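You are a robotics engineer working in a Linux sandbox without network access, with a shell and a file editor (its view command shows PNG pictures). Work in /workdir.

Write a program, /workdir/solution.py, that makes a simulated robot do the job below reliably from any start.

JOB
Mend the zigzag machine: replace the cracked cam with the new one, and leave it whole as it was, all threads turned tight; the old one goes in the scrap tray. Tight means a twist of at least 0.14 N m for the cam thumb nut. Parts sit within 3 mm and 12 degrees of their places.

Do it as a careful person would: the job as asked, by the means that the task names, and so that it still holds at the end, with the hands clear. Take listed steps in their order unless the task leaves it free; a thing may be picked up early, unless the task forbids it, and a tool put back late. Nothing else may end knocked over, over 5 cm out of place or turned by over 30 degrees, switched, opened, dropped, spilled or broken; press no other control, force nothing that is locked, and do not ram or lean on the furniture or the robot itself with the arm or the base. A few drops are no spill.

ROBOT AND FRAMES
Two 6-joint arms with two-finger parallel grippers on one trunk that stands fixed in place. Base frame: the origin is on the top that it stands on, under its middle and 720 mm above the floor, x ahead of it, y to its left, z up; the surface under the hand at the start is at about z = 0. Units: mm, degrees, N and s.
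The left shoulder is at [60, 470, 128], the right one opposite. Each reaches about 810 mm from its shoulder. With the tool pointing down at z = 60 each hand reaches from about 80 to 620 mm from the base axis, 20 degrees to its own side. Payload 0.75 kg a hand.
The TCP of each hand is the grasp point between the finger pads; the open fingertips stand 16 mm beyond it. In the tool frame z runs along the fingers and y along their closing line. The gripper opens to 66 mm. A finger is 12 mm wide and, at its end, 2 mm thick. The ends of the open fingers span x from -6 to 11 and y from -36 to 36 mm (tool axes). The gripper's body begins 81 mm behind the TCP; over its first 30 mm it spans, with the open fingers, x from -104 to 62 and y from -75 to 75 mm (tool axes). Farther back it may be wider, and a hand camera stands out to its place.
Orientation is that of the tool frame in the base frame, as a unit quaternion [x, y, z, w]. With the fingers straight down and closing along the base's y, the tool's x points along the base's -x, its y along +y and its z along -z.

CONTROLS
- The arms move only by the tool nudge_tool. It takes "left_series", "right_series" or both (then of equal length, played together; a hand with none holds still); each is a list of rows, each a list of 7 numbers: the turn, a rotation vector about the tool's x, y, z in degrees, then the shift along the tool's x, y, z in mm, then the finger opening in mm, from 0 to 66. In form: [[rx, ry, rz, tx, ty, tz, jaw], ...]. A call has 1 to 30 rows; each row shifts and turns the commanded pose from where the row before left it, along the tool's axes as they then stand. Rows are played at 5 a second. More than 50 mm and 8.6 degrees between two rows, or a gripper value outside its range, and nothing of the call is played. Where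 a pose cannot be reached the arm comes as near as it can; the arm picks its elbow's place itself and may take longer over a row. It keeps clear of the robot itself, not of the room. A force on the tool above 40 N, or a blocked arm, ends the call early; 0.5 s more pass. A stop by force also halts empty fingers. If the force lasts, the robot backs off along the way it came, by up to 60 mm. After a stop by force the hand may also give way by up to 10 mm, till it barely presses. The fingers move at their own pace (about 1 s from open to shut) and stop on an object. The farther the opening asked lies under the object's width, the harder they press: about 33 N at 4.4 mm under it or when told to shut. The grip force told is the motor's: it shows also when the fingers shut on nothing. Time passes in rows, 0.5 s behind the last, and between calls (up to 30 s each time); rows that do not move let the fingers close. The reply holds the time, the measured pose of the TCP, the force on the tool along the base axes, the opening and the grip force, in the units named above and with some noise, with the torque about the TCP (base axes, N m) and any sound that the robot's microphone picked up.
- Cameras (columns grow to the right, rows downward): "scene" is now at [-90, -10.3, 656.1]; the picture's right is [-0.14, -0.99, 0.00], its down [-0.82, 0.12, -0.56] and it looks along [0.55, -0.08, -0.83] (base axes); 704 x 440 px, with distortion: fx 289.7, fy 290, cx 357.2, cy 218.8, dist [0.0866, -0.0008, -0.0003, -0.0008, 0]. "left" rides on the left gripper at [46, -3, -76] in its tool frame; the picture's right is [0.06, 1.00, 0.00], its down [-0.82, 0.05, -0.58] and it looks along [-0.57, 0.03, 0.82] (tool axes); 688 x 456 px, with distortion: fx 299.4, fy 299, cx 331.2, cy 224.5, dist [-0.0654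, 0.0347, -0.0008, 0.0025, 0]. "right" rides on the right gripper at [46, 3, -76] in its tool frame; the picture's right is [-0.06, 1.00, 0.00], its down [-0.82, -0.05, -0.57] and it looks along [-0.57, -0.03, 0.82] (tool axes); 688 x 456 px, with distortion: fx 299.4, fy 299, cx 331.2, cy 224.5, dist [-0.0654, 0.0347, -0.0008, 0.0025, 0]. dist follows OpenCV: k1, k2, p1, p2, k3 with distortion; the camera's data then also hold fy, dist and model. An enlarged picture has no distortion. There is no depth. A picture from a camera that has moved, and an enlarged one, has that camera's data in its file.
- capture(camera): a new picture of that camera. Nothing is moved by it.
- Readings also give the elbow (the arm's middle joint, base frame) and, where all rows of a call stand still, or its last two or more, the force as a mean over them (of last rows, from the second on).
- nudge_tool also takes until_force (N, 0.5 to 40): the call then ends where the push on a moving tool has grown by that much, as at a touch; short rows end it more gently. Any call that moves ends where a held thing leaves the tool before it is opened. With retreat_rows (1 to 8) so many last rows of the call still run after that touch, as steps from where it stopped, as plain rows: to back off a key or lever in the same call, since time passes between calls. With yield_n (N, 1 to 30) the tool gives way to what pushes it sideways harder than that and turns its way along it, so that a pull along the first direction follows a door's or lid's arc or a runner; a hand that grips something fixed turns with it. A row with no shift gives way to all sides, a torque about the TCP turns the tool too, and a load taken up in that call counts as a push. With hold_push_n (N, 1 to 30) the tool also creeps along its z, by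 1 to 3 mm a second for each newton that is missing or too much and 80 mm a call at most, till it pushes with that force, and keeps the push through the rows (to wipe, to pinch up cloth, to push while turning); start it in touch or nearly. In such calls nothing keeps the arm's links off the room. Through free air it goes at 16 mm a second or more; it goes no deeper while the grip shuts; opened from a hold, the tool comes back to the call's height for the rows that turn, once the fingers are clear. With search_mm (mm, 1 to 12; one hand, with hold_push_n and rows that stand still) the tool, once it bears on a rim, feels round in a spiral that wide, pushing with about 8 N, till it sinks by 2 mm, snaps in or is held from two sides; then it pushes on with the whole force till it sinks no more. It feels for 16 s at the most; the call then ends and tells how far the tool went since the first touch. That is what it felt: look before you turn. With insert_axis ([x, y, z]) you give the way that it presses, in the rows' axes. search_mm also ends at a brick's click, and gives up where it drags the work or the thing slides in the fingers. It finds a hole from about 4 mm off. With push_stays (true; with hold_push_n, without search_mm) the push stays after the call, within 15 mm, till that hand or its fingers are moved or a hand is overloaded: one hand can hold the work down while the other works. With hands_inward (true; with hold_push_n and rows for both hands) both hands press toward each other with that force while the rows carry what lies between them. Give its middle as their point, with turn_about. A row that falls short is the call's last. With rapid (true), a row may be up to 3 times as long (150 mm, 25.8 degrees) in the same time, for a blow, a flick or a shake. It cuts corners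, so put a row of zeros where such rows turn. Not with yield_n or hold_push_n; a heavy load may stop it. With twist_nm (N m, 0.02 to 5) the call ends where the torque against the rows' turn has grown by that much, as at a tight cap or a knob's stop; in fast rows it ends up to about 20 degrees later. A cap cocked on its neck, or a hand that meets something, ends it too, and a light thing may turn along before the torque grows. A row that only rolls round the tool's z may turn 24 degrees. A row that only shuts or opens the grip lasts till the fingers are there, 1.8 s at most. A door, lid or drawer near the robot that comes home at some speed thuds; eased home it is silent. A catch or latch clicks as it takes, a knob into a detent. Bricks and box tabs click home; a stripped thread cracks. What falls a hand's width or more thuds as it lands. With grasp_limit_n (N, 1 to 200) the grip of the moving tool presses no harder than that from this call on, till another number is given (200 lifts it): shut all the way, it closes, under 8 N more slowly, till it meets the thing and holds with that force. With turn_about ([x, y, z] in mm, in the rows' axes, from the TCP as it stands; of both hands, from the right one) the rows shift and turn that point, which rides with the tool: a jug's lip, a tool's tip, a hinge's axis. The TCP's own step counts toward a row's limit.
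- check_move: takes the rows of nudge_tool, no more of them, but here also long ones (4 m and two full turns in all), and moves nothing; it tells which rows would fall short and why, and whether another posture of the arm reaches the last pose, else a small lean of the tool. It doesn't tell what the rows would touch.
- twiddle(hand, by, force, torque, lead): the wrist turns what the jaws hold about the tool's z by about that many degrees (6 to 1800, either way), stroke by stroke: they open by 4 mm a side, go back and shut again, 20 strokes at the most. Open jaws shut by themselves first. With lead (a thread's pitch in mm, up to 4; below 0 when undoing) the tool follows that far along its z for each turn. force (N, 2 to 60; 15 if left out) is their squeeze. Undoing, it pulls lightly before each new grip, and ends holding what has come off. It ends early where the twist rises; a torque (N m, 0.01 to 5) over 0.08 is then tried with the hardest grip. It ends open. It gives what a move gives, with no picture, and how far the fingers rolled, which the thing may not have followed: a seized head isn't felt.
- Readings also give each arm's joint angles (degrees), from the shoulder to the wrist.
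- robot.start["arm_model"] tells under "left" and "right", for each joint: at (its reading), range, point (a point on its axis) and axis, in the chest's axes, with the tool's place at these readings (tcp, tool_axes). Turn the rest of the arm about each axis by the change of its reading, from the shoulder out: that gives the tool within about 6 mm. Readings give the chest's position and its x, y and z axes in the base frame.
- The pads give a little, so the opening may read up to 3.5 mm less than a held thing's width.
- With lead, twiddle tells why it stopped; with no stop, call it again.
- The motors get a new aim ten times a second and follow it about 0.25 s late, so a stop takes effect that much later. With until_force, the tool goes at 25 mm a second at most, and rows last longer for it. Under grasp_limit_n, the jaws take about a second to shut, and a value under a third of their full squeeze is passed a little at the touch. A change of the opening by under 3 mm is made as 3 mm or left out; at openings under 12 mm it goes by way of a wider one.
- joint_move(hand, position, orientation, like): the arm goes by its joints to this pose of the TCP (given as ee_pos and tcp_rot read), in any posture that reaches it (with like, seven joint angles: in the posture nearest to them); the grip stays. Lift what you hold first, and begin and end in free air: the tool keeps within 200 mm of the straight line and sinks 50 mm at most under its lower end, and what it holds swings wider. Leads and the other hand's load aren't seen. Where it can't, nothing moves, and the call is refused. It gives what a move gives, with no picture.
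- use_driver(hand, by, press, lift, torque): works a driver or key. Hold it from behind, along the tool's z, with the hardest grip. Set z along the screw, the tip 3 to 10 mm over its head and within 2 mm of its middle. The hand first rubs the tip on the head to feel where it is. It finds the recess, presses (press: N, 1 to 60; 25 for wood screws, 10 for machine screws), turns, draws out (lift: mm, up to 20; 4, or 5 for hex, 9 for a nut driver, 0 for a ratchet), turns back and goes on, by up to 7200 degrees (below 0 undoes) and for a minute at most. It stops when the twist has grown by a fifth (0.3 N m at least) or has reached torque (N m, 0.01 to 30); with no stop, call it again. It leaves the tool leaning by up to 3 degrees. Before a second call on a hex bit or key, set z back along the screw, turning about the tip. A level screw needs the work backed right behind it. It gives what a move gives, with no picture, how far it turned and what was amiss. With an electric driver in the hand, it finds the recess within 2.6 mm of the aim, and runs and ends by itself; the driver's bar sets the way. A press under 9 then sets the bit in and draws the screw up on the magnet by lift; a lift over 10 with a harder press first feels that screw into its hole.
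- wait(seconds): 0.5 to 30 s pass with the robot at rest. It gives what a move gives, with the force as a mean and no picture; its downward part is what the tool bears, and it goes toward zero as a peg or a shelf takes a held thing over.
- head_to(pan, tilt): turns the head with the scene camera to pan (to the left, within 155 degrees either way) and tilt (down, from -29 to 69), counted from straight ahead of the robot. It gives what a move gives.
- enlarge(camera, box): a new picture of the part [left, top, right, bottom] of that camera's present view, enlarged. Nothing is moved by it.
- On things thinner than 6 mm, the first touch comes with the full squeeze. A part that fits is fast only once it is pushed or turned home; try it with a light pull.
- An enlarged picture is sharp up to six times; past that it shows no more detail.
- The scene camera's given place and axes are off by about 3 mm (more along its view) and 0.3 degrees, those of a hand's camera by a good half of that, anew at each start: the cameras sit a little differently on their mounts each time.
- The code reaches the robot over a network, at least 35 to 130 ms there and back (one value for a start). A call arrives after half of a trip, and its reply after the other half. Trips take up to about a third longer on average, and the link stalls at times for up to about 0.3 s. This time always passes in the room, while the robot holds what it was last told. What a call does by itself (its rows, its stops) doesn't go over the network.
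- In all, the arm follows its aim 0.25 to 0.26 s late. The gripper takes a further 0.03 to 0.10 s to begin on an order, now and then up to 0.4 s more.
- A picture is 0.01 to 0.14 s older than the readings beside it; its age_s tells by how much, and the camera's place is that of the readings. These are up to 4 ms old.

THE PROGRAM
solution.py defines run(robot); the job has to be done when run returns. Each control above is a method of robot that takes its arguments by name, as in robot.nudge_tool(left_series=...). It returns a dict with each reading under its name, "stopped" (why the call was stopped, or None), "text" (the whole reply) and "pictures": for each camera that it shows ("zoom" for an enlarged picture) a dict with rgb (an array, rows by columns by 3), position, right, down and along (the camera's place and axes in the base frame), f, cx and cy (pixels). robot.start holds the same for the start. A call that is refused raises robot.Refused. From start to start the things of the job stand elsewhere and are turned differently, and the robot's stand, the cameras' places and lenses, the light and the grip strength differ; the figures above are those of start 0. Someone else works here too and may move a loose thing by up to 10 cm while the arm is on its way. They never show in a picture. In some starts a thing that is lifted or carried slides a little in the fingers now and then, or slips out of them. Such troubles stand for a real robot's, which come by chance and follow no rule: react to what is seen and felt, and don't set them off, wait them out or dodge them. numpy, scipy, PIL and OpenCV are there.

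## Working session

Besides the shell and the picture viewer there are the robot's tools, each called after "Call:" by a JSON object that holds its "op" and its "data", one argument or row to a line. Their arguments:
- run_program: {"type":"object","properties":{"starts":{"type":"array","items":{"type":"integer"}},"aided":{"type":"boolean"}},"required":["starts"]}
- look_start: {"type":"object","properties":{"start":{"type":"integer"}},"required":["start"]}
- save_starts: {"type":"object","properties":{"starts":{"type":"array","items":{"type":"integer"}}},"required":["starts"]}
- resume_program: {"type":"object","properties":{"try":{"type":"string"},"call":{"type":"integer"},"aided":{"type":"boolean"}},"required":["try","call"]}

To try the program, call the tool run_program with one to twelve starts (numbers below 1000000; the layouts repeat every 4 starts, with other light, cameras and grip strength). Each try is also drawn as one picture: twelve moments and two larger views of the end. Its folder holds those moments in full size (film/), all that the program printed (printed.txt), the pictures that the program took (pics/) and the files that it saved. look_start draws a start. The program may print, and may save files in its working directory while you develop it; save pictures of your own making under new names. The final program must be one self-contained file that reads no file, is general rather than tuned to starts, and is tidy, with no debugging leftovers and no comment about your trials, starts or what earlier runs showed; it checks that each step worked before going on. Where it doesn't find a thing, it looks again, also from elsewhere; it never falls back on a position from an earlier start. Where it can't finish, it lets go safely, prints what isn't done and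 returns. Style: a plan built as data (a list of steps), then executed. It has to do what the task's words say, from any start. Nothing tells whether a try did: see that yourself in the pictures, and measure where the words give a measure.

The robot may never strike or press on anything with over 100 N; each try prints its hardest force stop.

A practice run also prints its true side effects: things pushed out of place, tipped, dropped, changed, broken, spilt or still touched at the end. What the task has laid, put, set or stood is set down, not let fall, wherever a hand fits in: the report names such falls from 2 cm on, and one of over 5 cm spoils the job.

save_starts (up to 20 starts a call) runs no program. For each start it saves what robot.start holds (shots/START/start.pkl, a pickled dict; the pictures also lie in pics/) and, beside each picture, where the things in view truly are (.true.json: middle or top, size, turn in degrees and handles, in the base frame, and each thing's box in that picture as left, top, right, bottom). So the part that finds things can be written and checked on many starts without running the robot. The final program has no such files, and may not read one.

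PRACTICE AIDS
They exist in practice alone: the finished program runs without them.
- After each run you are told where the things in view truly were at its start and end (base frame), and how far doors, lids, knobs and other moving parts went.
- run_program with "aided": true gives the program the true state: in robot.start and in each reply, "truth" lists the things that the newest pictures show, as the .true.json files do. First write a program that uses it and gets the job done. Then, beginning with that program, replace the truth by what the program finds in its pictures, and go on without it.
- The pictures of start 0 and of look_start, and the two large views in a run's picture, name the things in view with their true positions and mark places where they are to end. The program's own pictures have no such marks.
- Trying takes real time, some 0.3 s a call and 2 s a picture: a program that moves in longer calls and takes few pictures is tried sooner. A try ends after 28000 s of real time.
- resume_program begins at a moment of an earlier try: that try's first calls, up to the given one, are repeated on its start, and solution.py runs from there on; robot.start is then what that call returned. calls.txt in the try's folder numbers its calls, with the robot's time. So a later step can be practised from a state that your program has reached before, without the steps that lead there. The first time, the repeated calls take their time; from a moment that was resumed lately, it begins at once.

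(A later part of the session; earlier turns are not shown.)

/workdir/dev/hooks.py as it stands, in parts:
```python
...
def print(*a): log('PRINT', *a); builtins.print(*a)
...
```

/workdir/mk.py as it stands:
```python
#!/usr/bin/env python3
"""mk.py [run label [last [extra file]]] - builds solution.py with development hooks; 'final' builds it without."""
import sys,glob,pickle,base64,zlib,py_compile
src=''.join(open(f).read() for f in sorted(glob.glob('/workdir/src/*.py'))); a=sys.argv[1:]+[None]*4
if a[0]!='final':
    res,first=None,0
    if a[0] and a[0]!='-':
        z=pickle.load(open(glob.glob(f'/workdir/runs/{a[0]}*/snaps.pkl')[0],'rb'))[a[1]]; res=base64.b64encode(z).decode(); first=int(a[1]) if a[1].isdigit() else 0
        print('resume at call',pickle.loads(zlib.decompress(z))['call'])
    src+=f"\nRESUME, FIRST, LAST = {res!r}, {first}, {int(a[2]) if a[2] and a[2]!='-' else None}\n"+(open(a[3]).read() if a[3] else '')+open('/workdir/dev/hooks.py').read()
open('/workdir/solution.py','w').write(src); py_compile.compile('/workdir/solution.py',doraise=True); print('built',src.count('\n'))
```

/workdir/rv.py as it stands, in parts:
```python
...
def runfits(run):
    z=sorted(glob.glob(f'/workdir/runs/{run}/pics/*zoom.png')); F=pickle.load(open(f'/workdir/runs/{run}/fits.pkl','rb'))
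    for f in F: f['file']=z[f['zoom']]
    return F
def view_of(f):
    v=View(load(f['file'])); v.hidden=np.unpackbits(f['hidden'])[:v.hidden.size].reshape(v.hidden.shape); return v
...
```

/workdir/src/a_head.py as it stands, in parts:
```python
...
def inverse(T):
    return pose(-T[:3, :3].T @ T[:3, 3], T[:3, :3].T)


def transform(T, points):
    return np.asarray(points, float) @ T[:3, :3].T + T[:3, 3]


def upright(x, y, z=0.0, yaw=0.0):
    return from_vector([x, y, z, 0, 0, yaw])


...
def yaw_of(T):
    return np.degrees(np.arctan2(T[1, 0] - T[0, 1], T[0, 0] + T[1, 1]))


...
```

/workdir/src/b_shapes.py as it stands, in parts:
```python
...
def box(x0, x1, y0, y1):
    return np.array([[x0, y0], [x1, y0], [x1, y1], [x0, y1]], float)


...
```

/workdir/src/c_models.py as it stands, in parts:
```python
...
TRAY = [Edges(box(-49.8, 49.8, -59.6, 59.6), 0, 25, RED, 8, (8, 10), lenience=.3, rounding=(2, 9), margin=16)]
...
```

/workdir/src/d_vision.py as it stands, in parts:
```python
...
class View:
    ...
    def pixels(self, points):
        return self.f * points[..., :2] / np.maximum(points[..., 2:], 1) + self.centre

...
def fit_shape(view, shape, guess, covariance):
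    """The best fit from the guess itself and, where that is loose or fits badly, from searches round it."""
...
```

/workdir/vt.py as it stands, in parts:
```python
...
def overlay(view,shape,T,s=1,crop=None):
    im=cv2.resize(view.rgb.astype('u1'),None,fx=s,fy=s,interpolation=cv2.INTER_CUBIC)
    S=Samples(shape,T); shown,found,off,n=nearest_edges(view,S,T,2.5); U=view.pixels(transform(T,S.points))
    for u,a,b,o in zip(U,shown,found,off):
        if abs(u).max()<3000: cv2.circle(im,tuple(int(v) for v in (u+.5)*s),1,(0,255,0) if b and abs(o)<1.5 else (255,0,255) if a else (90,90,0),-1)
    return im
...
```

```bash
cd /workdir && cat src/g_bench.py src/h_hands.py
```

```text
# ---------------------------------------------------------------------------- looking

# Spreads of a thing's place (mm) and turn (degrees).
ON_TABLE = (4, 4, .4, .2, .2, 8)
ON_SPINDLE = (.3, .3, .4, .4, .4, 3)
IN_HAND = (1.5, .8, 1.5, 2, 2, 3)
UNSURE = (2, 2, 3, 1.5, 1.5, 6)

WORK_AREA = np.array([[-40, -560], [600, 560]])


class TableMap:
    """Which cells of the table are bare, and how high the things on it stand."""

    CELL, CORNER, UNKNOWN = 8.0, np.array([-200, -720]), 280

    def __init__(self, bench, view):
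        self.bench = bench
        self.points = grid(np.arange(112), np.arange(180), [0]).reshape(112, 180, 3) * self.CELL + [*self.CORNER, 0]
        self.bases = [shifted_body(solid(ring(radius, 12), 0, height), arm.shoulder)
                      for arm in bench.arms for radius, height in ((125, 25), (85, 90), (65, 200))]
        to_camera = inverse(bench.head.pose())
        view.hidden[:] = 0
        for body in self.bodies():
            view.hide(transform(to_camera, body), 3)
        pixels = view.pixels(transform(to_camera, self.points))
        red, _, blue = np.moveaxis(colours(view.soft, pixels), -1, 0)
        blueness, shown = (blue - red) / (blue + red + 10), view.shows(pixels)
        self.bare = shown & (blueness > .45 * np.percentile(blueness[shown], 80))
        self.unknown = ndimage.binary_opening(shown & ~self.bare, iterations=2)

    def bodies(self, without=()):
        things = [thing for thing in self.bench.known() if thing not in without and not isinstance(thing.carrier, Arm)]
        return self.bases + [transform(thing.pose(), body) for thing in things for body in thing.body]

    def cells(self, points):
        index = np.round((points[..., :2] - self.CORNER) / self.CELL).astype(int)
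        return tuple(np.moveaxis(np.clip(index, 0, np.array(self.bare.shape) - 1), -1, 0))

    def heights(self, without, margin):
        """The height of all but these things, each grown sideways by the margin."""
        heights = self.unknown * np.float32(self.UNKNOWN)
        for body in self.bodies(without):
            outline = cv2.convexHull(np.int32(self.cells(body)[::-1]).T.copy())
            heights = np.maximum(heights, cv2.fillConvexPoly(np.zeros_like(heights), outline, float(body[:, 2].max())))
        return cv2.dilate(heights, cv2.getStructuringElement(cv2.MORPH_ELLIPSE, (2 * round(margin / self.CELL) + 1,) * 2))

    def room(self):
        """For each cell, how far it is to the nearest one that is not bare."""
        return ndimage.distance_transform_edt(self.bare) * self.CELL


def shifted_body(body, place):
    return body + [place[0], place[1], 0]


class Bench:
    """The robot's arms and cameras and the things on the table."""

    def __init__(self, robot):
        self.link, self.belief = Link(robot), Belief()
        self.head = HeadCamera(self.link, self.belief)
        self.arms = [Arm(self.link, self.belief, side) for side in ("left", "right")]
        self.things = {name: Thing(self.belief, name, *model) for name, *model in (
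            ("machine", DECK, [solid(box(a[0], b[0], a[1], b[1]), a[2], b[2]) for a, b in MACHINE_BOXES]),
            ("cover", COVER, [solid(box(-45, 45, -143, 143), 0, 63), solid(box(-7, 7, -40, 40), 63, 80)], COVER_GRIP),
            ("nut", NUT, [solid(ring(11.2, 12), 0, NUT_HEIGHT)], NUT_GRIP),
            ("scallop cam", SCALLOP_CAM, CAM_BODY, CAM_GRIP),
            ("cracked cam", CRACKED_CAM, CAM_BODY, CAM_GRIP),
            ("new cam", NEW_CAM, CAM_BODY, CAM_GRIP),
            ("tray", TRAY, [solid(box(-50, 50, -60, 60), 0, 25)]))}
        self.machine, self.cover, self.nut, self.tray = (self.things[k] for k in ("machine", "cover", "nut", "tray"))
        self.table = None

    def known(self):
        return [thing for thing in self.things.values() if thing.anchor is not None]

    def blockers(self, camera, thing):
        """Convex bodies that may stand between the camera and the thing."""
        bodies = []
        for arm in self.arms:
            tool = arm.pose()
            if camera in (self.head, arm.camera):
                bodies += [transform(tool, body) for body in finger_bodies(arm.opening())]
            if camera is self.head:
                pivots = arm.chain.pivots(arm.chain.links(arm.joints))
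                ball = solid(ring(38, 6), -30, 30)
                bodies += [transform(tool, HAND_POINTS)] + [np.vstack([a + ball, b + ball]) for a, b in zip(pivots, pivots[1:])]
        if thing is self.machine:
            bodies.append(transform(thing.pose(), SHAFT_BLOCKS))
        level = DECK_TOP if thing is self.machine else thing.top()[2]
        if DECK_TOP < level < STUD_TOP - 2:
            bodies.append(transform(self.machine.pose(), solid(ring(5, 8), level, STUD_TOP)))
        for other in self.known():
            covered = self.cover.carrier is self.machine and other.carrier is self.machine and other is not self.cover
            if other not in (thing, thing.carrier, self.tray) and not covered and other.top()[2] > level + 2:
                bodies += [transform(other.pose(), body) for body in other.body]
        return bodies

    def close_up(self, camera, thing):
        spread = self.belief.spread(lambda: inverse(camera.pose()) @ thing.pose())[1]
        border = solid(box(-1, 1, -1, 1), -1, 1) * (6 + 2.5 * np.sqrt(np.diag(spread)[:3].max()))
        outline = solid(box(-41, 41, -86, 191), DECK_TOP, STUD_TOP) if thing is self.machine else np.vstack(thing.body)
        return camera.picture((transform(thing.pose(), outline)[:, None] + border).reshape(-1, 3),
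                              6 if camera is self.head else 2.5)

    def match(self, camera, view, thing):
        """Fits the thing's shape to the view, starting from where the thing is believed to be."""
        view.hidden[:] = 0
        for body in self.blockers(camera, thing):
            view.hide(transform(inverse(camera.pose()), body))

        def measure():
            return inverse(camera.pose()) @ thing.pose()

        return measure, fit_shape(view, thing.shape, measure(), self.belief.spread(measure)[1])

    def see(self, camera, thing, view=None):
        """Whether the thing shows about where it is believed to be; if so, the belief is refined."""
        measure, fit = self.match(camera, view or self.close_up(camera, thing), thing)
        if fit.good:
            self.belief.learn(measure, fit)
        return fit.good

    def calibrate_hand_camera(self, arm):
        def measure():
            return inverse(arm.camera.pose()) @ arm.pose()

        fit = fit_shape(arm.camera.picture(), finger_edges(arm.opening()), measure(), self.belief.spread(measure)[1])
        if fit.good:
            self.belief.learn(measure, fit)

    def examine(self, camera, thing, place, sigma):
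        """Takes a close look at a place (x, y, z, yaw) where the thing may stand."""
        thing.put(None, upright(*place), sigma)
        view = self.close_up(camera, thing)
        if thing.body is CAM_BODY:
            fit = self.match(camera, view, thing)[1]
            x, y, _ = (camera.pose() @ fit.pose)[:3, 3]
            places = grid([x], [y], [place[2]], np.arange(0, 360, 12))
            fits = [Fit(view, thing.shape, inverse(camera.pose()) @ upright(*p), np.diag(np.square(sigma)), np.zeros(6)) for p in places]
            thing.put(None, upright(*places[np.argmax([fit.merit for fit in fits])]), sigma)
        return self.see(camera, thing, view)

    def search(self, camera, thing, low, high, z=0.0):
        """Looks for a thing that stands at height z anywhere between these corners."""
        step = thing.shape[0].depth * .8
        yaws = np.arange(-90, 90, 5 if thing is self.cover else 12) if thing in (self.cover, self.tray) else [0]
        places = grid(np.arange(low[0], high[0], step), np.arange(low[1], high[1], step), [z], yaws)
        reach = np.abs(np.vstack(thing.body)[:, :2]).max()
        view = camera.picture(solid(box(low[0] - reach, high[0] + reach, low[1] - reach, high[1] + reach), z, z + thing.height))
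        for other in self.known():
            if other not in (thing, self.tray) and other.top()[2] > z + 5:
                for body in other.body:
                    view.hide(transform(inverse(camera.pose()) @ other.pose(), body))
        for place in best_places(view, thing.shape[:1], camera.pose(), places, 4 * step, 4):
            if self.examine(camera, thing, place, (step, step, *ON_TABLE[2:])):
                return True
        thing.anchor = None
        return False

    def find(self, thing, near=None):
        """Looks for a thing on the table: round where it was, then all over."""
        if near is not None and self.search(self.head, thing, near[:2] - 130, near[:2] + 130):
            return
        if self.search(self.head, thing, *WORK_AREA):
            return
        for y in (280, -280):
            self.head.turn_to(np.array([250, y, 0.]))
            for corner in grid((-40, 280), (y - 280, y)):
                if self.search(self.head, thing, corner, corner + (330, 290)):
                    return self.face_machine()
        self.face_machine()
        raise Trouble(f"the {thing.name} is nowhere to be seen")

    def face_machine(self):
        self.head.turn_to(self.machine.top() * [1, 1, .4] + [60, 60, 0])

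    def keep_track(self, thing):
        """Makes sure of a loose thing's place; someone may have moved it."""
        near = None
        if thing.anchor is not None:
            near = thing.top()
            self.belief.loosen(thing.name, (1, 1, 0, 0, 0, 1))
            if self.see(self.head, thing):
                return
        self.find(thing, near)


# ---------------------------------------------------------------------------- handling things

def grip_pose(grip, heading, lean):
    """The tool's pose in the axes of a thing that it holds."""
    return pose((0, 0, grip.height)) @ pointing_down(heading, lean) @ pose((-grip.ahead, 0, -TIP))


class Hands:
    """Chooses arms and grips, and picks things up and sets them down."""

    def __init__(self, bench):
        self.bench, self.belief = bench, bench.belief

    # ------------------------------------------------------------------------ choosing

    def effort(self, arm, T, heights):
        """How awkward a tool pose is for the arm; infinite where it is out of reach or would hit something."""
        table, tips = self.bench.table, (T @ TIPS)[:3, 3]
        radius = np.linalg.norm(tips[:2] - arm.shoulder[:2])
        hand = np.vstack([tips + share * (transform(T, HAND_POINTS) - tips) for share in (.5, .75, 1)])
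        if not 150 < radius < 620 or (hand[:, 2] < heights[0][table.cells(hand)] + 10).any():
            return np.inf
        joints = arm.posture(T)
        if joints is None or arm.posture(shifted(T, z=10)) is None:
            return np.inf
        elbow, wrist = arm.chain.pivots(arm.chain.links(joints))[[2, 4]]
        forearm = np.linspace(elbow, wrist, 8)[2:]
        if (forearm[:, 2] < heights[1][table.cells(forearm)] + 45).any():
            return np.inf
        crowding = (hand[:, 2] < heights[1][table.cells(hand)] + 10).mean()
        return (joints[5] / 60) ** 2 + (joints[3] / 30) ** 2 + (radius / 400) ** 2 + (50 / joints[2]) ** 2 + 30 * crowding

    def choose(self, thing, targets, arms=None):
        """The arm, the grip and the target pose with which a thing is best moved, or None."""
        stack = [other for other in self.bench.known() if other.carrier is self.bench.machine and other is not self.bench.cover]
        heights = [self.bench.table.heights([thing] + stack, margin) for margin in (10, 32)]
        options = []
        for arm in arms or self.bench.arms:
            for rank, lean in enumerate(thing.grip.leans):
                for heading in thing.grip.headings:
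                    grip = grip_pose(thing.grip, heading, lean)
                    options.append((rank + self.effort(arm, thing.pose() @ grip, heights), arm, grip))
        least, best = np.inf, None
        for first, arm, grip in sorted(options, key=lambda option: option[0]):
            for target in targets if first + 1 < least else ():
                total = first + self.effort(arm, target @ grip, heights)
                if total < least:
                    least, best = total, (arm, grip, target)
        return best

    def free_places(self, thing, arm):
        """Poses on the bare table, well apart from everything else, where the arm could leave the thing."""
        table = self.bench.table
        room, places = table.room(), grid(np.arange(60, 600, 16), np.arange(-560, 560, 16), [0])
        radius = np.linalg.norm(places[:, :2] - arm.shoulder[:2], axis=1)
        if thing is self.bench.cover:
            places = grid(np.arange(60, 600, 16), np.arange(-560, 560, 16), [0], np.arange(-90, 90, 15))
            radius = np.linalg.norm(places[:, :2] - arm.shoulder[:2], axis=1)
            along = np.c_[-np.sin(np.radians(places[:, 3])), np.cos(np.radians(places[:, 3]))]
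            spare = np.min([room[table.cells(places[:, :2] + k * along)] for k in range(-110, 111, 22)], 0) - 52
            cost = ((radius - 440) / 80) ** 2 + (places[:, 3] / 40) ** 2 - np.minimum(spare, 40) / 8
            turns = (0, 180)
        else:
            spare = room[table.cells(places)] - 30
            cost = ((radius - 320) / 80) ** 2 - np.minimum(spare, 40) / 10 + np.linalg.norm(places - self.bench.machine.top(), axis=1) / 100
            places, turns = np.c_[places, np.zeros(len(places))], range(0, 360, 20)
        cost[spare < 5] = np.inf
        for _ in range(8):
            if np.isfinite(cost.min()):
                x, y, z, yaw = places[cost.argmin()]
                cost[np.linalg.norm(places[:, :2] - (x, y), axis=1) < 50] = np.inf
                yield [upright(x, y, z, yaw + turn) for turn in turns]

    # ------------------------------------------------------------------------ moving

    def load(self, arm):
        return next((thing for thing in self.bench.known() if thing.carrier is arm), None)

    def level(self, arm):
        """The height at which the fingertips and their load pass over everything."""
        load = self.load(arm)
        tops = [thing.top()[2] for thing in self.bench.known() if thing is not load]
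        return max(tops + [STUD_TOP]) + 25 + (load.grip.height if load else 0)

    def travel(self, arm, goal):
        arm.travel(goal, self.level(arm))
        arm.settle(goal, (2.5, 3.5, 2), 3)

    def rest(self, arm):
        if gap(arm.pose(), arm.home)[0] > 30:
            arm.travel(arm.home, self.level(arm))

    def holding(self, thing, target):
        """The tool pose at which the held thing is at the target."""
        return target @ inverse(thing.local())

    def check_hold(self, thing):
        """Looks how the thing lies in the fingers now."""
        arm = thing.carrier
        if abs(arm.opening() - thing.grip.width) > 3.5:
            raise Trouble(f"the {thing.name} is not in the fingers as it should be")
        self.belief.loosen(thing.name, .4 * np.array(IN_HAND))
        if not self.bench.see(arm.camera, thing):
            self.belief.loosen(thing.name, 3 * np.array(IN_HAND))
            if not self.bench.see(arm.camera, thing):
                raise Trouble(f"the {thing.name} does not show in the fingers")

    def reach_for(self, arm, thing, grip):
        """Brings the open fingers round a thing, looking at it on the way."""
        bench = self.bench
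        arm.jaw = thing.grip.opening
        over = arm.raised(thing.pose() @ grip, thing.top()[2] + 45)
        self.travel(arm, over)
        for height in (thing.height - thing.grip.height + 12, 0, None):
            if thing.carrier is bench.machine and thing is not bench.cover:
                bench.see(arm.camera, bench.machine)
            if not bench.see(arm.camera, thing):
                raise Trouble(f"the {thing.name} is not where it was")
            if height is not None:
                goal = shifted(thing.pose() @ grip, z=height)
                arm.glide(goal, step=6)
                arm.settle(goal, (1.5, 3, 1.5) if height else (1.2, 1.3, 1.2), 6)

    def grasp(self, arm, thing):
        opening = arm.set_jaw(0)
        if abs(opening - thing.grip.width) > 2.5:
            arm.set_jaw(thing.grip.opening + 14)
            raise Trouble(f"the fingers shut to {opening} mm on the {thing.name}")

    def take_over(self, arm, thing):
        thing.put(arm, inverse(arm.pose()) @ thing.pose(), (1, 1, .5, .7, .7, 2))
        self.check_hold(thing)

    def lift(self, thing, height):
        """Draws a held thing straight up till its foot is at this height."""
        arm = thing.carrier
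        arm.glide(shifted(arm.pose(), z=height - thing.pose()[2, 3]), step=6)

    def press(self, thing, target, depth=6.0):
        """Lowers a held thing as if to this depth under the target; tells how high over the target it stays."""
        arm = thing.carrier
        arm.glide(self.holding(thing, shifted(target, z=-depth)), step=3)
        return thing.pose()[2, 3] - target[2, 3]

    def let_go(self, thing, carrier, sigma):
        """Opens the fingers round a thing that now bears on its carrier, and draws back."""
        arm, T = thing.carrier, thing.pose()
        arm.glide(arm.pose())
        arm.set_jaw(thing.grip.opening)
        T = upright(*T[:3, 3], yaw_of(T))
        thing.put(carrier, inverse(carrier.pose()) @ T if carrier else T, sigma)
        arm.glide(arm.raised(arm.pose(), thing.top()[2] + 25), step=8)

    def set_down(self, thing, target):
        """Sets a held thing down at the target, feeling for the surface."""
        arm = thing.carrier
        self.check_hold(thing)
        arm.glide(self.holding(thing, shifted(target, z=6)), step=8)
        for depth in (5, 10, 15):
            if self.press(thing, target, depth) > 3 - depth:
                break
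        self.let_go(thing, None, ON_TABLE)
        thing.anchor[2, 3] = target[2, 3]
        self.bench.see(arm.camera, thing)
```

```bash
cd /workdir && cat src/i_job.py dev/hooks.py
```

```text
# ---------------------------------------------------------------------------- the job

SEATS = {"cracked cam": upright(0, 0, CAM_FOOT), "new cam": upright(0, 0, CAM_FOOT),
         "scallop cam": upright(0, 0, CAM_FOOT + CAM_HEIGHT), "nut": upright(0, 0, CAM_FOOT + 2 * CAM_HEIGHT),
         "cover": COVER_SEAT}
STROKE = 135.0  # how far the wrist rolls to either side while it turns the nut
PITCH = 1.0


class Job:
    def __init__(self, robot):
        self.bench = Bench(robot)
        self.hands = Hands(self.bench)

    def seat(self, thing):
        return self.bench.machine.pose() @ SEATS[thing.name]

    def take_stock(self):
        """With the hands out of the way, looks where the loose things are and where the table is bare."""
        bench = self.bench
        for arm in bench.arms:
            self.hands.rest(arm)
        for thing in bench.known():
            if thing.carrier is None and thing is not bench.machine and thing.name != "cracked cam":
                bench.keep_track(thing)
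        bench.table = TableMap(bench, bench.head.picture())

    # ------------------------------------------------------------------------ steps

    def survey(self, cover):
        bench, machine = self.bench, self.bench.machine
        for arm in bench.arms:
            bench.calibrate_hand_camera(arm)
            arm.find_command()
        for y in (0, 250, -250):
            bench.head.turn_to(np.array([260, y, 100.]))
            if bench.search(bench.head, cover, (100, y - 250), (500, y + 250), COVER_SEAT[2, 3]):
                break
        else:
            raise Trouble("the machine is nowhere to be seen")
        machine.put(None, cover.pose() @ inverse(COVER_SEAT), (3, 3, .4, .1, .1, 1))
        cover.put(machine, COVER_SEAT, (.6, .6, .3, .1, .1, .2))
        for name in ("cracked cam", "scallop cam", "nut"):
            bench.things[name].put(machine, SEATS[name], ON_SPINDLE)
        bench.face_machine()
        bench.see(bench.head, cover)
        bench.find(bench.things["new cam"])
        bench.find(bench.tray)

    def plan_aside(self, thing, arms=None):
        bench = self.bench
        for arm in arms or sorted(bench.arms, key=lambda arm: np.linalg.norm(arm.shoulder - bench.things["new cam"].top())):
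            for targets in self.hands.free_places(thing, arm):
                choice = self.hands.choose(thing, targets, [arm])
                if choice:
                    return choice
        raise Trouble(f"there is no place to leave the {thing.name}")

    def take_off(self, arm, thing, grip):
        bench, hands = self.bench, self.hands
        hands.reach_for(arm, thing, grip)
        if thing is bench.nut:
            self.undo_nut(arm)
        else:
            hands.grasp(arm, thing)
            hands.take_over(arm, thing)
        hands.lift(thing, STUD_TOP + (20 if thing is bench.cover else 8))

    def put_aside(self, thing):
        bench, hands = self.bench, self.hands
        self.take_stock()
        if thing is not bench.cover:
            bench.see(bench.head, bench.machine)
        arm, grip, target = self.plan_aside(thing)
        self.take_off(arm, thing, grip)
        hands.travel(arm, hands.holding(thing, shifted(target, z=25)))
        hands.set_down(thing, target)

    def regrip_nut(self, arm, wrist, height):
        """Rolls the open hand to a wrist angle and takes the nut anew, whose foot is at this height."""
        nut = self.bench.nut
        arm.set_jaw(nut.grip.opening)
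        arm.roll(wrist - arm.wrist())
        x, y, _ = self.seat(nut)[:3, 3]
        arm.settle(upright(x, y, height + .5) @ grip_pose(nut.grip, yaw_of(arm.pose() @ DOWN), 0), (1.2, 1.7, 1.2), 5)
        self.hands.grasp(arm, nut)

    def undo_nut(self, arm):
        nut = self.bench.nut
        for _ in range(20):
            self.regrip_nut(arm, STROKE, nut.pose()[2, 3])
            arm.roll(-2 * STROKE)
            nut.anchor = shifted(nut.anchor, z=PITCH * 2 * STROKE / 360)
            before = arm.pose()
            arm.glide(shifted(before, z=6), step=3)
            if arm.pose()[2, 3] > before[2, 3] + 3.5:
                nut.put(arm, inverse(before) @ nut.pose(), IN_HAND)
                return self.hands.check_hold(nut)
            arm.glide(before)
        raise Trouble("the nut does not come off")

    def scrap(self, cam):
        bench, hands, tray = self.bench, self.hands, self.bench.tray
        self.take_stock()
        choice = hands.choose(cam, [tray.pose() @ upright(0, 0, TRAY_FLOOR, yaw) for yaw in range(0, 360, 20)])
        if not choice:
            raise Trouble("neither hand reaches both the cracked cam and the tray")
        arm, grip, target = choice
        self.take_off(arm, cam, grip)
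        place = inverse(tray.pose()) @ target
        hands.travel(arm, hands.holding(cam, shifted(target, z=110)))
        if not bench.see(arm.camera, tray):
            raise Trouble("the tray is not where it was")
        target = tray.pose() @ place
        arm.glide(hands.holding(cam, shifted(target, z=30)))
        hands.set_down(cam, target)

    def fetch(self, thing, targets):
        """Picks a thing up from the table in a grip that suits one of the targets, which is returned."""
        hands = self.hands
        choice = hands.choose(thing, targets)
        if not choice:
            raise Trouble(f"no hand can bring the {thing.name} to the machine")
        arm, grip, target = choice
        hands.reach_for(arm, thing, grip)
        hands.grasp(arm, thing)
        hands.take_over(arm, thing)
        hands.lift(thing, thing.pose()[2, 3] + 20)
        return target

    def line_up(self, thing, place, within):
        """Brings a held thing to a place given in the machine's axes, by eye."""
        bench, hands, arm = self.bench, self.hands, thing.carrier
        bench.see(arm.camera, bench.machine)
        hands.check_hold(thing)
        goal = hands.holding(thing, bench.machine.pose() @ place)
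        arm.glide(goal, step=5)
        return arm.settle(goal, within)

    def fit_cam(self, cam):
        bench, hands, machine = self.bench, self.hands, self.bench.machine
        self.take_stock()
        self.fetch(cam, [upright(0, 0, STUD_TOP - SEATS[cam.name][2, 3]) @ self.seat(cam)])
        arm = cam.carrier
        hands.travel(arm, arm.raised(hands.holding(cam, machine.pose() @ upright(0, 0, STUD_TOP + 16)), 0))
        self.line_up(cam, upright(-.7, 0, STUD_TOP + 6), (1.5, 2, 1.2))
        self.line_up(cam, upright(-.7, 0, STUD_TOP + 3), (.7, 1.5, 1))
        for attempt in range(6):
            arm.glide(hands.holding(cam, machine.pose() @ upright(0, 0, SPINDLE_TOP + 3)), step=2)
            self.line_up(cam, upright(0, 0, SPINDLE_TOP + 2.5), (.5, 2, 1))
            over = hands.press(cam, machine.pose() @ upright(0, 0, SPINDLE_TOP), 6)
            log("peck", over, truth(cam.name))
            if over < -2.5:
                break
        log("seat", hands.press(cam, self.seat(cam)), truth(cam.name))
        hands.check_hold(cam)
        hands.let_go(cam, machine, UNSURE)
        bench.see(arm.camera, machine)
        bench.see(arm.camera, cam)


PLAN = [
    (Job.survey, "cover", "find the machine, the new cam and the tray"),
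    (Job.put_aside, "cover", "take the cover off"),
    (Job.put_aside, "nut", "undo the thumb nut"),
    (Job.put_aside, "scallop cam", "take the scallop cam off"),
    (Job.scrap, "cracked cam", "lay the cracked cam in the scrap tray"),
    (Job.fit_cam, "new cam", "fit the new cam"),
    (Job.fit_cam, "scallop cam", "refit the scallop cam"),
]


def run(robot):
    job = Job(robot)
    for step, name, text in PLAN:
        step(job, job.bench.things[name])

# ======================= development hooks (not part of the final program)
import builtins, pickle, time, base64, zlib
np.set_printoptions(precision=2, suppress=True, linewidth=220)
_log = open('log.txt', 'w'); _fits = []; _calls = []; _state = {}; _snaps = {}
def log(*a): builtins.print(f"[{len(_calls):3d}]", *a, file=_log, flush=True)
def print(*a): log('PRINT', *a); builtins.print(*a)
def v6(T): return np.r_[T[:3, 3], yaw_of(T), tilt_of(T)]
_call = Link.call
def call(self, control, **k):
    try: r = _call(self, control, **k)
    except Trouble as e: log('REFUSED', e); raise
    _calls.append((control, k, {a: b for a, b in r.items() if a != 'pictures'}))
    if 'truth' in r: _state['truth'] = {t['name']: t for t in r['truth'] if 'centre' in t}
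    if r.get('stopped'): log('STOPPED', control, r['stopped'])
    odd = [l for l in r['text'].split('\n') if not l.startswith(('left_', 'right_', 'chest', 'head pan', 'clock', 'left joints allow', 'right joints allow'))]
    if odd and control != 'enlarge': log('NOTE', control, {a: b for a, b in k.items() if 'series' not in a}, '|', ' ; '.join(odd))
    return r
Link.call = call
_NAMES = {'cover': 'top cover', 'nut': 'cam thumb nut', 'tray': 'scrap tray'}
def truth(name):
    t = _state.get('truth', {}).get(_NAMES.get(name, name))
    return f"TRUE {t['centre']} yaw {t['yaw'] + 90} tilt {t['tilt']} z {t['foot_top_z']}" if t else ''
_picture = Camera.picture
def picture(self, *a, **k):
    v = _picture(self, *a, **k); v.number = sum(c[0] == 'enlarge' for c in _calls) - 1; return v
Camera.picture = picture
_match = Bench.match
def match(self, camera, view, thing):
    t = time.process_time(); measure, fit = _match(self, camera, view, thing); guess = measure(); S = self.belief.spread(measure)[1]
    _fits.append(dict(call=len(_calls), zoom=view.number, camera=camera.name, thing=thing.name, guess=guess, S=S, pose=fit.pose, good=fit.good, support=fit.support, hidden=np.packbits(view.hidden), held=isinstance(thing.carrier, Arm), on=getattr(thing.carrier, 'name', None), world=camera.pose()))
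    _state['fit'] = f"  see#{len(_fits) - 1} {thing.name} by {camera.name}: {'ok ' if fit.good else 'BAD'} sup {fit.support:.2f} n {fit.count} sh {np.array(fit.shares)} step {fit.step.round(1)} m2 {fit.step @ np.linalg.solve(S, fit.step):.1f}"
    return measure, fit
Bench.match = match
_see = Bench.see
def see(self, camera, thing, *a, **k):
    r = _see(self, camera, thing, *a, **k); T = thing.pose()
    log(_state['fit'], f"-> {T[:3, 3].round(1)} yaw {yaw_of(T):.1f} tilt {tilt_of(T):.1f}" if r else '', truth(thing.name))
    return r
Bench.see = see
def _wrap(name):
    old = getattr(Arm, name)
    def new(self, *path, **k):
        r = old(self, *path, **k); R = self.link.readings; T = self.pose() @ TIPS; s = self.side
        extra = f"miss {(T[:3, 3] - (path[-1] @ TIPS)[:3, 3]).round(1)} {to_vector(T @ inverse(path[-1] @ TIPS))[3:].round(1)}" if np.ndim(path[-1]) == 2 else f"{np.round(path)} {k} -> {r} T {R[s + '_torque']}"
        log(f"  {s[0]} {name} t={R['clock']:.0f} tips {T[:3, 3].round(1)} {extra} q {np.round(self.joints).astype(int)} F {R[s + '_contact_force']} jaw {self.opening()}/{R[s + '_grasp_force']}")
        return r
    setattr(Arm, name, new)
for _n in ('glide', 'trim', 'roll', 'set_jaw'): _wrap(_n)
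_tm = TableMap.__init__
def _tminit(self, *a):
    _tm(self, *a); n = _state['maps'] = _state.get('maps', 0) + 1
    cv2.imwrite(f'map{n:02d}.png', np.dstack([self.bare * 200, self.heights([], 0) * .9, self.unknown * 255]).astype('u1')[::-1, ::-1].repeat(4, 0).repeat(4, 1))
TableMap.__init__ = _tminit
_choose = Hands.choose
def choose(self, thing, *a):
    t = time.process_time(); r = _choose(self, thing, *a)
    log('choose', thing.name, r and (r[0].side, 'az', round(yaw_of(thing.pose() @ r[1] @ DOWN)), 'lean', round(tilt_of(r[1] @ DOWN)), v6(r[2])), f'cpu {time.process_time() - t:.1f}'); return r
Hands.choose = choose
def _lean(start):
    s = {k: v for k, v in start.items() if k != 'pictures'}
    s['pictures'] = {k: {**p, 'rgb': np.zeros_like(p['rgb'])} for k, p in start['pictures'].items()}; return s
def snap(job, label):
    b = job.bench; who = lambda c: None if c is None else getattr(c, 'side', None) or c.name
    _snaps[label] = zlib.compress(pickle.dumps(dict(call=len(_calls) + _state.get('base', 0), start=_state['start'], readings={k: v for k, v in b.link.readings.items() if k != 'pictures'}, belief=dict(b.belief.__dict__), given=b.head.given,
        arms=[{k: getattr(a, k) for k in ('joints', 'command', 'droop', 'jaw')} for a in b.arms],
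        things={n: {**{k: v for k, v in t.__dict__.items() if k not in ('belief', 'shape', 'body', 'grip')}, 'carrier': who(t.carrier)} for n, t in b.things.items()},
        job={k: v for k, v in job.__dict__.items() if k not in ('bench', 'hands')})))
    log('=== SNAP', label, 'call', len(_calls) + _state.get('base', 0))
_jobinit = Job.__init__
def _init(self, robot):
    if RESUME is None:
        _state['start'] = _lean(robot.start); return _jobinit(self, robot)
    s = pickle.loads(zlib.decompress(base64.b64decode(RESUME))); _state['start'] = s['start']; _state['base'] = s['call']
    class Stand:
        start = s['start']
        def __getattr__(_, k): return getattr(robot, k)
    _jobinit(self, Stand()); b = self.bench; b.link.readings.update(s['readings']); b.belief.__dict__.update(s['belief']); b.head.given = s['given']; self.__dict__.update(s['job'])
    log('resumed: clock', s['readings']['clock'], robot.start.get('clock'), s['readings']['left_ee_pos'], robot.start.get('left_ee_pos'))
    for a, d in zip(b.arms, s['arms']): a.__dict__.update(d)
    who = {None: None, **b.things, **{a.side: a for a in b.arms}}
    for n, d in s['things'].items(): b.things[n].__dict__.update({**d, 'carrier': who[d['carrier']]})
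Job.__init__ = _init
def _step(i, f, text):
    def g(job, *a):
        if str(i) not in _snaps: snap(job, str(i))
        log('=== STEP', i, text, 't', job.bench.link.readings['clock'], 'cpu', round(time.process_time())); return f(job, *a)
    return g
PLAN[:] = [(_step(i, p[0], p[-1]), *p[1:]) for i, p in enumerate(PLAN)][FIRST:LAST]
_run = run
def run(robot):
    import traceback
    try: (experiment if 'experiment' in globals() else _run)(robot)
    except Exception: log(traceback.format_exc()); builtins.print(traceback.format_exc()[-600:])
    finally:
        pickle.dump(_fits, open('fits.pkl', 'wb')); pickle.dump(_calls, open('calls.pkl', 'wb')); pickle.dump(_snaps, open('snaps.pkl', 'wb')); log('cpu', time.process_time())
```

```bash
cd /workdir && cat refit.py rv.py && sed -i 's/^TRAY = .*/TRAY = [Edges(box(-50.1, 50.1, -60.2, 60.2), 0, 25, RED, 8, (16, 20), lenience=.3, rounding=(2, 7.6), margin=14, far_only=True)]/' src/c_models.py && ./mk.py && python3 refit.py 014_start0 tray; grep -n "tray" runs/014_start0/log.txt | head -30
```

```text
from rv import *
import sys,collections
SH={'cover':COVER,'machine':DECK,'nut':NUT,'scallop cam':SCALLOP_CAM,'cracked cam':CRACKED_CAM,'new cam':NEW_CAM,'tray':TRAY}
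run=sys.argv[1]; F=runfits(run); R=collections.defaultdict(list)
for i,f in enumerate(F):
    if len(sys.argv)>2 and f['thing'] not in sys.argv[2:]: continue
    fit=fit_shape(view_of(f),SH[f['thing']],f['guess'],f['S']); R[f['thing'],f['camera']].append(f"{i}:{f['support']:.2f}>{fit.support:.2f}"+('' if gap(fit.pose,f['pose'])[0]<.7 else '!'))
for k,v in R.items(): print(k,*v)
from vt import *
def runfits(run):
    z=sorted(glob.glob(f'/workdir/runs/{run}/pics/*zoom.png')); F=pickle.load(open(f'/workdir/runs/{run}/fits.pkl','rb'))
    for f in F: f['file']=z[f['zoom']]
    return F
def view_of(f):
    v=View(load(f['file'])); v.hidden=np.unpackbits(f['hidden'])[:v.hidden.size].reshape(v.hidden.shape); return v
def rect(v,T,z,R=28,s=12,marks=()):
    a=(np.arange(2*R*s)+.5)/s-R; X,Y=np.meshgrid(a,-a)
    uv=v.pixels(transform(T,np.stack([X,Y,0*X+z],-1))).astype('f4'); im=cv2.remap(v.rgb,uv[...,0],uv[...,1],cv2.INTER_CUBIC)
    im=np.clip(im*min(2.5,230/np.percentile(im,99)),0,255).astype('u1')
    for p in marks: cv2.circle(im,(int((p[0]+R)*s),int((R-p[1])*s)),1,(0,255,0),-1)
    return im
built 1385
('tray', 'scene') 12:0.17>0.23! 13:0.11>0.31! 14:0.43>0.50! 15:0.13>0.44! 16:0.37>0.80! 17:0.34>0.15! 18:1.00>1.00! 20:0.50>1.00! 21:0.61>1.00! 30:0.50>0.56! 31:0.78>1.00! 45:0.50>0.56! 46:0.78>1.00! 61:0.50>0.56! 62:0.78>1.00! 77:0.50>0.56! 78:0.78>1.00!
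('tray', 'right') 70:1.00>1.00!
2:[  0] === STEP 0 find the machine, the new cam and the tray t 0.0 cpu 0
10:[ 26]   see#12 tray by scene: BAD sup 0.17 n 6 sh [0.17] step [-3.4  6.5 -0.   0.   0.   8.5] m2 2.4  TRUE [145.0, -260.0, 13.0] yaw 0.0 tilt 0 z [0.0, 25.0]
11:[ 27]   see#13 tray by scene: BAD sup 0.11 n 4 sh [0.11] step [ 1.6  2.2 -0.   0.  -0.  -0.7] m2 0.2  TRUE [145.0, -260.0, 13.0] yaw 0.0 tilt 0 z [0.0, 25.0]
12:[ 29]   see#14 tray by scene: BAD sup 0.43 n 6 sh [0.43] step [ 3.8 -6.2 -0.   0.  -0.  -7.4] m2 2.0  TRUE [145.0, -260.0, 13.0] yaw 0.0 tilt 0 z [0.0, 25.0]
13:[ 30]   see#15 tray by scene: BAD sup 0.13 n 4 sh [0.13] step [ 7.3 -2.  -0.1 -0.  -0.  -5.5] m2 1.8  TRUE [145.0, -260.0, 13.0] yaw 0.0 tilt 0 z [0.0, 25.0]
14:[ 31]   see#16 tray by scene: BAD sup 0.37 n 10 sh [0.37] step [ 0.1 -0.7 -0.   0.   0.  -5.1] m2 0.4  TRUE [145.0, -260.0, 13.0] yaw 0.0 tilt 0 z [0.0, 25.0]
15:[ 32]   see#17 tray by scene: BAD sup 0.34 n 10 sh [0.34] step [-0.9  5.1 -0.   0.   0.   4.7] m2 0.9  TRUE [145.0, -260.0, 13.0] yaw 0.0 tilt 0 z [0.0, 25.0]
16:[ 38]   see#18 tray by scene: ok  sup 1.00 n 36 sh [1.] step [ 2.   4.2 -0.   0.1 -0.1  4.6] m2 1.0 -> [ 147.6 -268.4    0. ] yaw -0.3 tilt 0.1 TRUE [145.0, -260.0, 13.0] yaw 0.0 tilt 0 z [0.0, 25.0]
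20:[ 42]   see#20 tray by scene: BAD sup 0.50 n 18 sh [0.5] step [ 0.9 -1.4  0.5 -0.1 -0.   0.1] m2 1.0  TRUE [145.0, -260.0, 13.0] yaw 0.0 tilt 0 z [0.0, 25.0]
21:[ 44]   see#21 tray by scene: ok  sup 0.61 n 22 sh [0.61] step [ 3.1  0.9  0.3 -0.  -0.   4.7] m2 0.7 -> [ 148.  -268.6    0. ] yaw -0.3 tilt 0.0 TRUE [145.0, -260.0, 13.0] yaw 0.0 tilt 0 z [0.0, 25.0]
50:[ 72]   see#30 tray by scene: BAD sup 0.50 n 18 sh [0.5] step [-0.2 -0.2  0.1 -0.  -0.   0. ] m2 0.1  TRUE [145.0, -260.0, 13.0] yaw 0.0 tilt 0 z [0.0, 25.0]
51:[ 74]   see#31 tray by scene: ok  sup 0.78 n 28 sh [0.78] step [ 1.8  2.3  0.3 -0.  -0.   4.9] m2 0.7 -> [ 148.5 -268.     0. ] yaw -0.1 tilt 0.0 TRUE [145.0, -260.0, 13.0] yaw 0.0 tilt 0 z [0.0, 25.0]
144:[166]   see#45 tray by scene: BAD sup 0.50 n 18 sh [0.5] step [-0.2 -0.3  0.1 -0.  -0.   0. ] m2 0.1  TRUE [145.0, -260.0, 13.0] yaw 0.0 tilt 0 z [0.0, 25.0]
145:[168]   see#46 tray by scene: ok  sup 0.78 n 28 sh [0.78] step [ 1.8  2.2  0.2 -0.  -0.1  4.9] m2 0.7 -> [ 148.3 -267.9    0.1] yaw -0.1 tilt 0.0 TRUE [145.0, -260.0, 13.0] yaw 0.0 tilt 0 z [0.0, 25.0]
170:[192] === STEP 4 lay the cracked cam in the scrap tray t 276.1 cpu 39
176:[198]   see#61 tray by scene: BAD sup 0.50 n 18 sh [0.5] step [-0.2 -0.2  0.1 -0.  -0.   0.1] m2 0.1  TRUE [145.0, -260.0, 13.0] yaw 0.0 tilt 0 z [0.0, 25.0]
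177:[200]   see#62 tray by scene: ok  sup 0.78 n 28 sh [0.78] step [ 1.8  2.2  0.2 -0.  -0.1  5. ] m2 0.7 -> [ 148.2 -267.8    0.1] yaw -0.0 tilt 0.0 TRUE [145.0, -260.0, 13.0] yaw 0.0 tilt 0 z [0.0, 25.0]
193:[216]   see#70 tray by right: ok  sup 1.00 n 15 sh [1.] step [ 1.3  4.8 -1.2  0.8 -0.1  0.1] m2 5.2 -> [ 148.9 -267.2   -0. ] yaw 0.0 tilt 0.0 TRUE [145.0, -260.0, 13.0] yaw 0.0 tilt 0 z [0.0, 25.0]
209:[230]   see#77 tray by scene: BAD sup 0.50 n 18 sh [0.5] step [-0.2 -0.2  0.1 -0.  -0.   0.1] m2 0.1  TRUE [145.0, -260.0, 13.0] yaw 0.0 tilt 0 z [0.0, 25.0]
210:[232]   see#78 tray by scene: ok  sup 0.78 n 28 sh [0.78] step [ 1.8  2.2  0.2 -0.  -0.   5. ] m2 0.7 -> [ 148.6 -267.1    0.1] yaw -0.0 tilt 0.0 TRUE [145.0, -260.0, 13.0] yaw 0.0 tilt 0 z [0.0, 25.0]
```

View /workdir/start0/pics/000_scene.png

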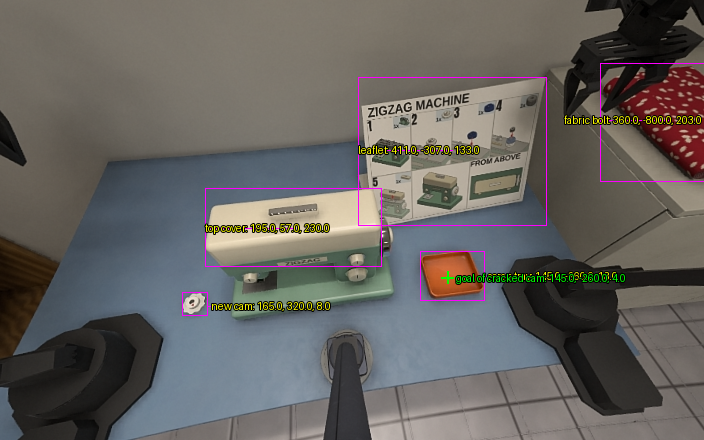

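```bash
cd /workdir && cat vt.py && cat > /tmp/t1.py <<'E'
import sys; sys.path.insert(0,'/workdir')
from rv import *
F=runfits('014_start0')
ims=[]
for i in (16,18,20,21,30,31,70):
    f=F[i]; v=view_of(f); fit=fit_shape(v,TRAY,f['guess'],f['S']); T=f['world']@fit.pose
    print(i,round(fit.support,2),fit.count,T[:3,3].round(1),round(yaw_of(T),1),(f['world']@f['guess'])[:3,3].round(1), f['file'])
E
python3 /tmp/t1.py; cat shots/0/pics/*scene.true.json | head -c 2500
```

```text
from tl import *
import os
for f in('a_head','b_shapes','c_models','d_vision'):
    if os.path.exists(f'/workdir/src/{f}.py'): exec(open(f'/workdir/src/{f}.py').read())
def overlay(view,shape,T,s=1,crop=None):
    im=cv2.resize(view.rgb.astype('u1'),None,fx=s,fy=s,interpolation=cv2.INTER_CUBIC)
    S=Samples(shape,T); shown,found,off,n=nearest_edges(view,S,T,2.5); U=view.pixels(transform(T,S.points))
    for u,a,b,o in zip(U,shown,found,off):
        if abs(u).max()<3000: cv2.circle(im,tuple(int(v) for v in (u+.5)*s),1,(0,255,0) if b and abs(o)<1.5 else (255,0,255) if a else (90,90,0),-1)
    return im
def bundle(items,make,p0,sig,iters=3,verbose=True):
    """items: list of (view,guess,cov,T); make(p)->shape. Refines p and the poses."""
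    names=list(sig); p=dict(p0); Ts=[it[3] for it in items]
    for it in range(iters):
        A=np.diag([1/sig[k]**2 for k in names]); b=-A@np.array([p[k]-p0[k] for k in names]); res=[]
        shape=make(p); var=[make({**p,k:p[k]+.02}) for k in names]
        for i,(view,guess,cov,_) in enumerate(items):
            fit=Fit(view,shape,guess,cov,to_vector(inverse(guess)@Ts[i])); T=Ts[i]=fit.pose
            S=Samples(shape,T); shown,found,off,n=nearest_edges(view,S,T,3)
            X=transform(T,S.points); pull=(view.f/X[:,2:]*np.c_[n,-(n*X[:,:2]).sum(1)/X[:,2]])@T[:3,:3]
            J=np.c_[pull,np.radians(np.cross(S.points,pull))]; eye=inverse(T)[:3,3]; K=[]
            for v in var:
                pts=[e.seen_from(eye)[0] for e in v]; d=(np.array([pts[g][k] for g,k in zip(S.group,S.number)])-S.points)/.02
                d[abs(d).max(1)>5]=0; K.append((pull*d).sum(1))
            K=np.array(K).T; w=found*S.weight/(1+(off/1.2)**2)**2*4; Wi=np.linalg.inv(cov)
            H=np.linalg.inv(J.T@(J*w[:,None])+Wi); B=K.T@(J*w[:,None])
            A+=K.T@(K*w[:,None])-B@H@B.T; b+=K.T@(w*off)-B@H@(J.T@(w*off)-Wi@fit.step); res.append((fit.support,np.median(abs(off[found]))))
        d=np.linalg.solve(A,b)
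        for k,x in zip(names,d): p[k]+=float(x)
        if verbose and it==iters-1: print({k:(round(p[k],2),round(float(s),2)) for k,s in zip(names,np.sqrt(np.diag(np.linalg.inv(A))))},'support,res',np.mean(res,0),'min',np.min(res,0))
    return p,Ts
def undist(c):
    c=dict(c)
    if 'dist' in c:
        K=np.array([[c['f'],0,c['cx']],[0,c['fy'],c['cy']],[0,0,1]]); K2=K.copy(); K2[1,1]=c['f']
        c['rgb']=cv2.undistort(c['rgb'],K,np.array(c['dist'],float),None,K2)
    return c
def camcov(T,st,sr):
    "covariance, in the object's axes, of camera errors"
    J=derivative(lambda x:inverse(from_vector(x))@T,np.zeros(6)); return J@np.diag([st**2]*3+[sr**2]*3)@J.T
16 0.8 20 [113.4 453.1   0. ] -0.2 [113.6 452.8   0. ] /workdir/runs/014_start0/pics/035_zoom.png
18 1.0 36 [ 148.2 -266.8   -0. ] -0.2 [ 145.6 -272.     0. ] /workdir/runs/014_start0/pics/043_zoom.png
20 1.0 36 [ 149.2 -264.7   -0.3] -0.2 [ 147.1 -267.2   -0. ] /workdir/runs/014_start0/pics/048_zoom.png
21 1.0 36 [ 149.1 -264.5   -0.1] -0.3 [ 145.1 -269.3    0. ] /workdir/runs/014_start0/pics/050_zoom.png
30 0.56 20 [ 149.3 -268.1    0.1] -0.0 [ 148.7 -268.1    0. ] /workdir/runs/014_start0/pics/085_zoom.png
31 1.0 36 [ 149.3 -263.6   -0.1] -0.0 [ 146.7 -270.1    0. ] /workdir/runs/014_start0/pics/087_zoom.png
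70 1.0 31 [ 150.1 -262.1   -3.2] 0.5 [ 148.4 -267.6    0.1] /workdir/runs/014_start0/pics/250_zoom.png
{"time_s": 0.0, "things": [{"name": "new cam", "centre": [165.0, 320.0, 8.0], "size": [45.0, 45.0, 16.0], "yaw": -65.0, "tilt": 0, "foot_top_z": [0.0, 16.0], "box": [182, 292, 207, 315]}, {"name": "top cover", "centre": [195.0, 57.0, 230.0], "size": [285.0, 90.0, 80.0], "yaw": -90.0, "tilt": 0, "foot_top_z": [190.0, 270.0], "box": [205, 188, 381, 266]}, {"name": "scrap tray", "top": [145.0, -260.0, 4.0], "size": [108.0, 88.0], "yaw": -90.0}, {"name": "leaflet", "centre": [411.0, -307.0, 133.0], "size": [420.0, 193.0, 265.0], "yaw": -86.0, "tilt": 0, "foot_top_z": [0.0, 265.0], "box": [358, 77, 546, 225]}, {"name": "fabric bolt", "centre": [360.0, -800.0, 203.0], "size": [190.0, 300.0, 45.0], "yaw": -91.0, "tilt": 0, "foot_top_z": [180.0, 225.0], "box": [600, 63, 741, 181]}, {"name": "scrap tray", "centre": [145.0, -260.0, 13.0], "size": [120.0, 100.0, 25.0], "yaw": -90.0, "tilt": 0, "foot_top_z": [0.0, 25.0], "box": [420, 251, 484, 300]}]}
```

```bash
cd /workdir && cat > /tmp/t1.py <<'E'
import sys; sys.path.insert(0,'/workdir')
from rv import *
F=runfits('014_start0')
ims=[]
for i in (16,21,31,70):
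    f=F[i]; v=view_of(f); fit=fit_shape(v,TRAY,f['guess'],f['S']); im=overlay(v,TRAY,fit.pose)
    T=inverse(f['world'])@upright(145,-260,0)
    for z in (0,25):
        u=v.pixels(transform(T,np.c_[box(-50,50,-60,60),[z]*4])); cv2.polylines(im,[u.astype('i4')],True,(0,255,255),1)
    ims.append(cv2.resize(im,(704,440)))
cv2.imwrite('/tmp/o.png',np.vstack([np.hstack(ims[:2]),np.hstack(ims[2:])])[...,::-1])
E
python3 /tmp/t1.py
```

```text
(no output)
```

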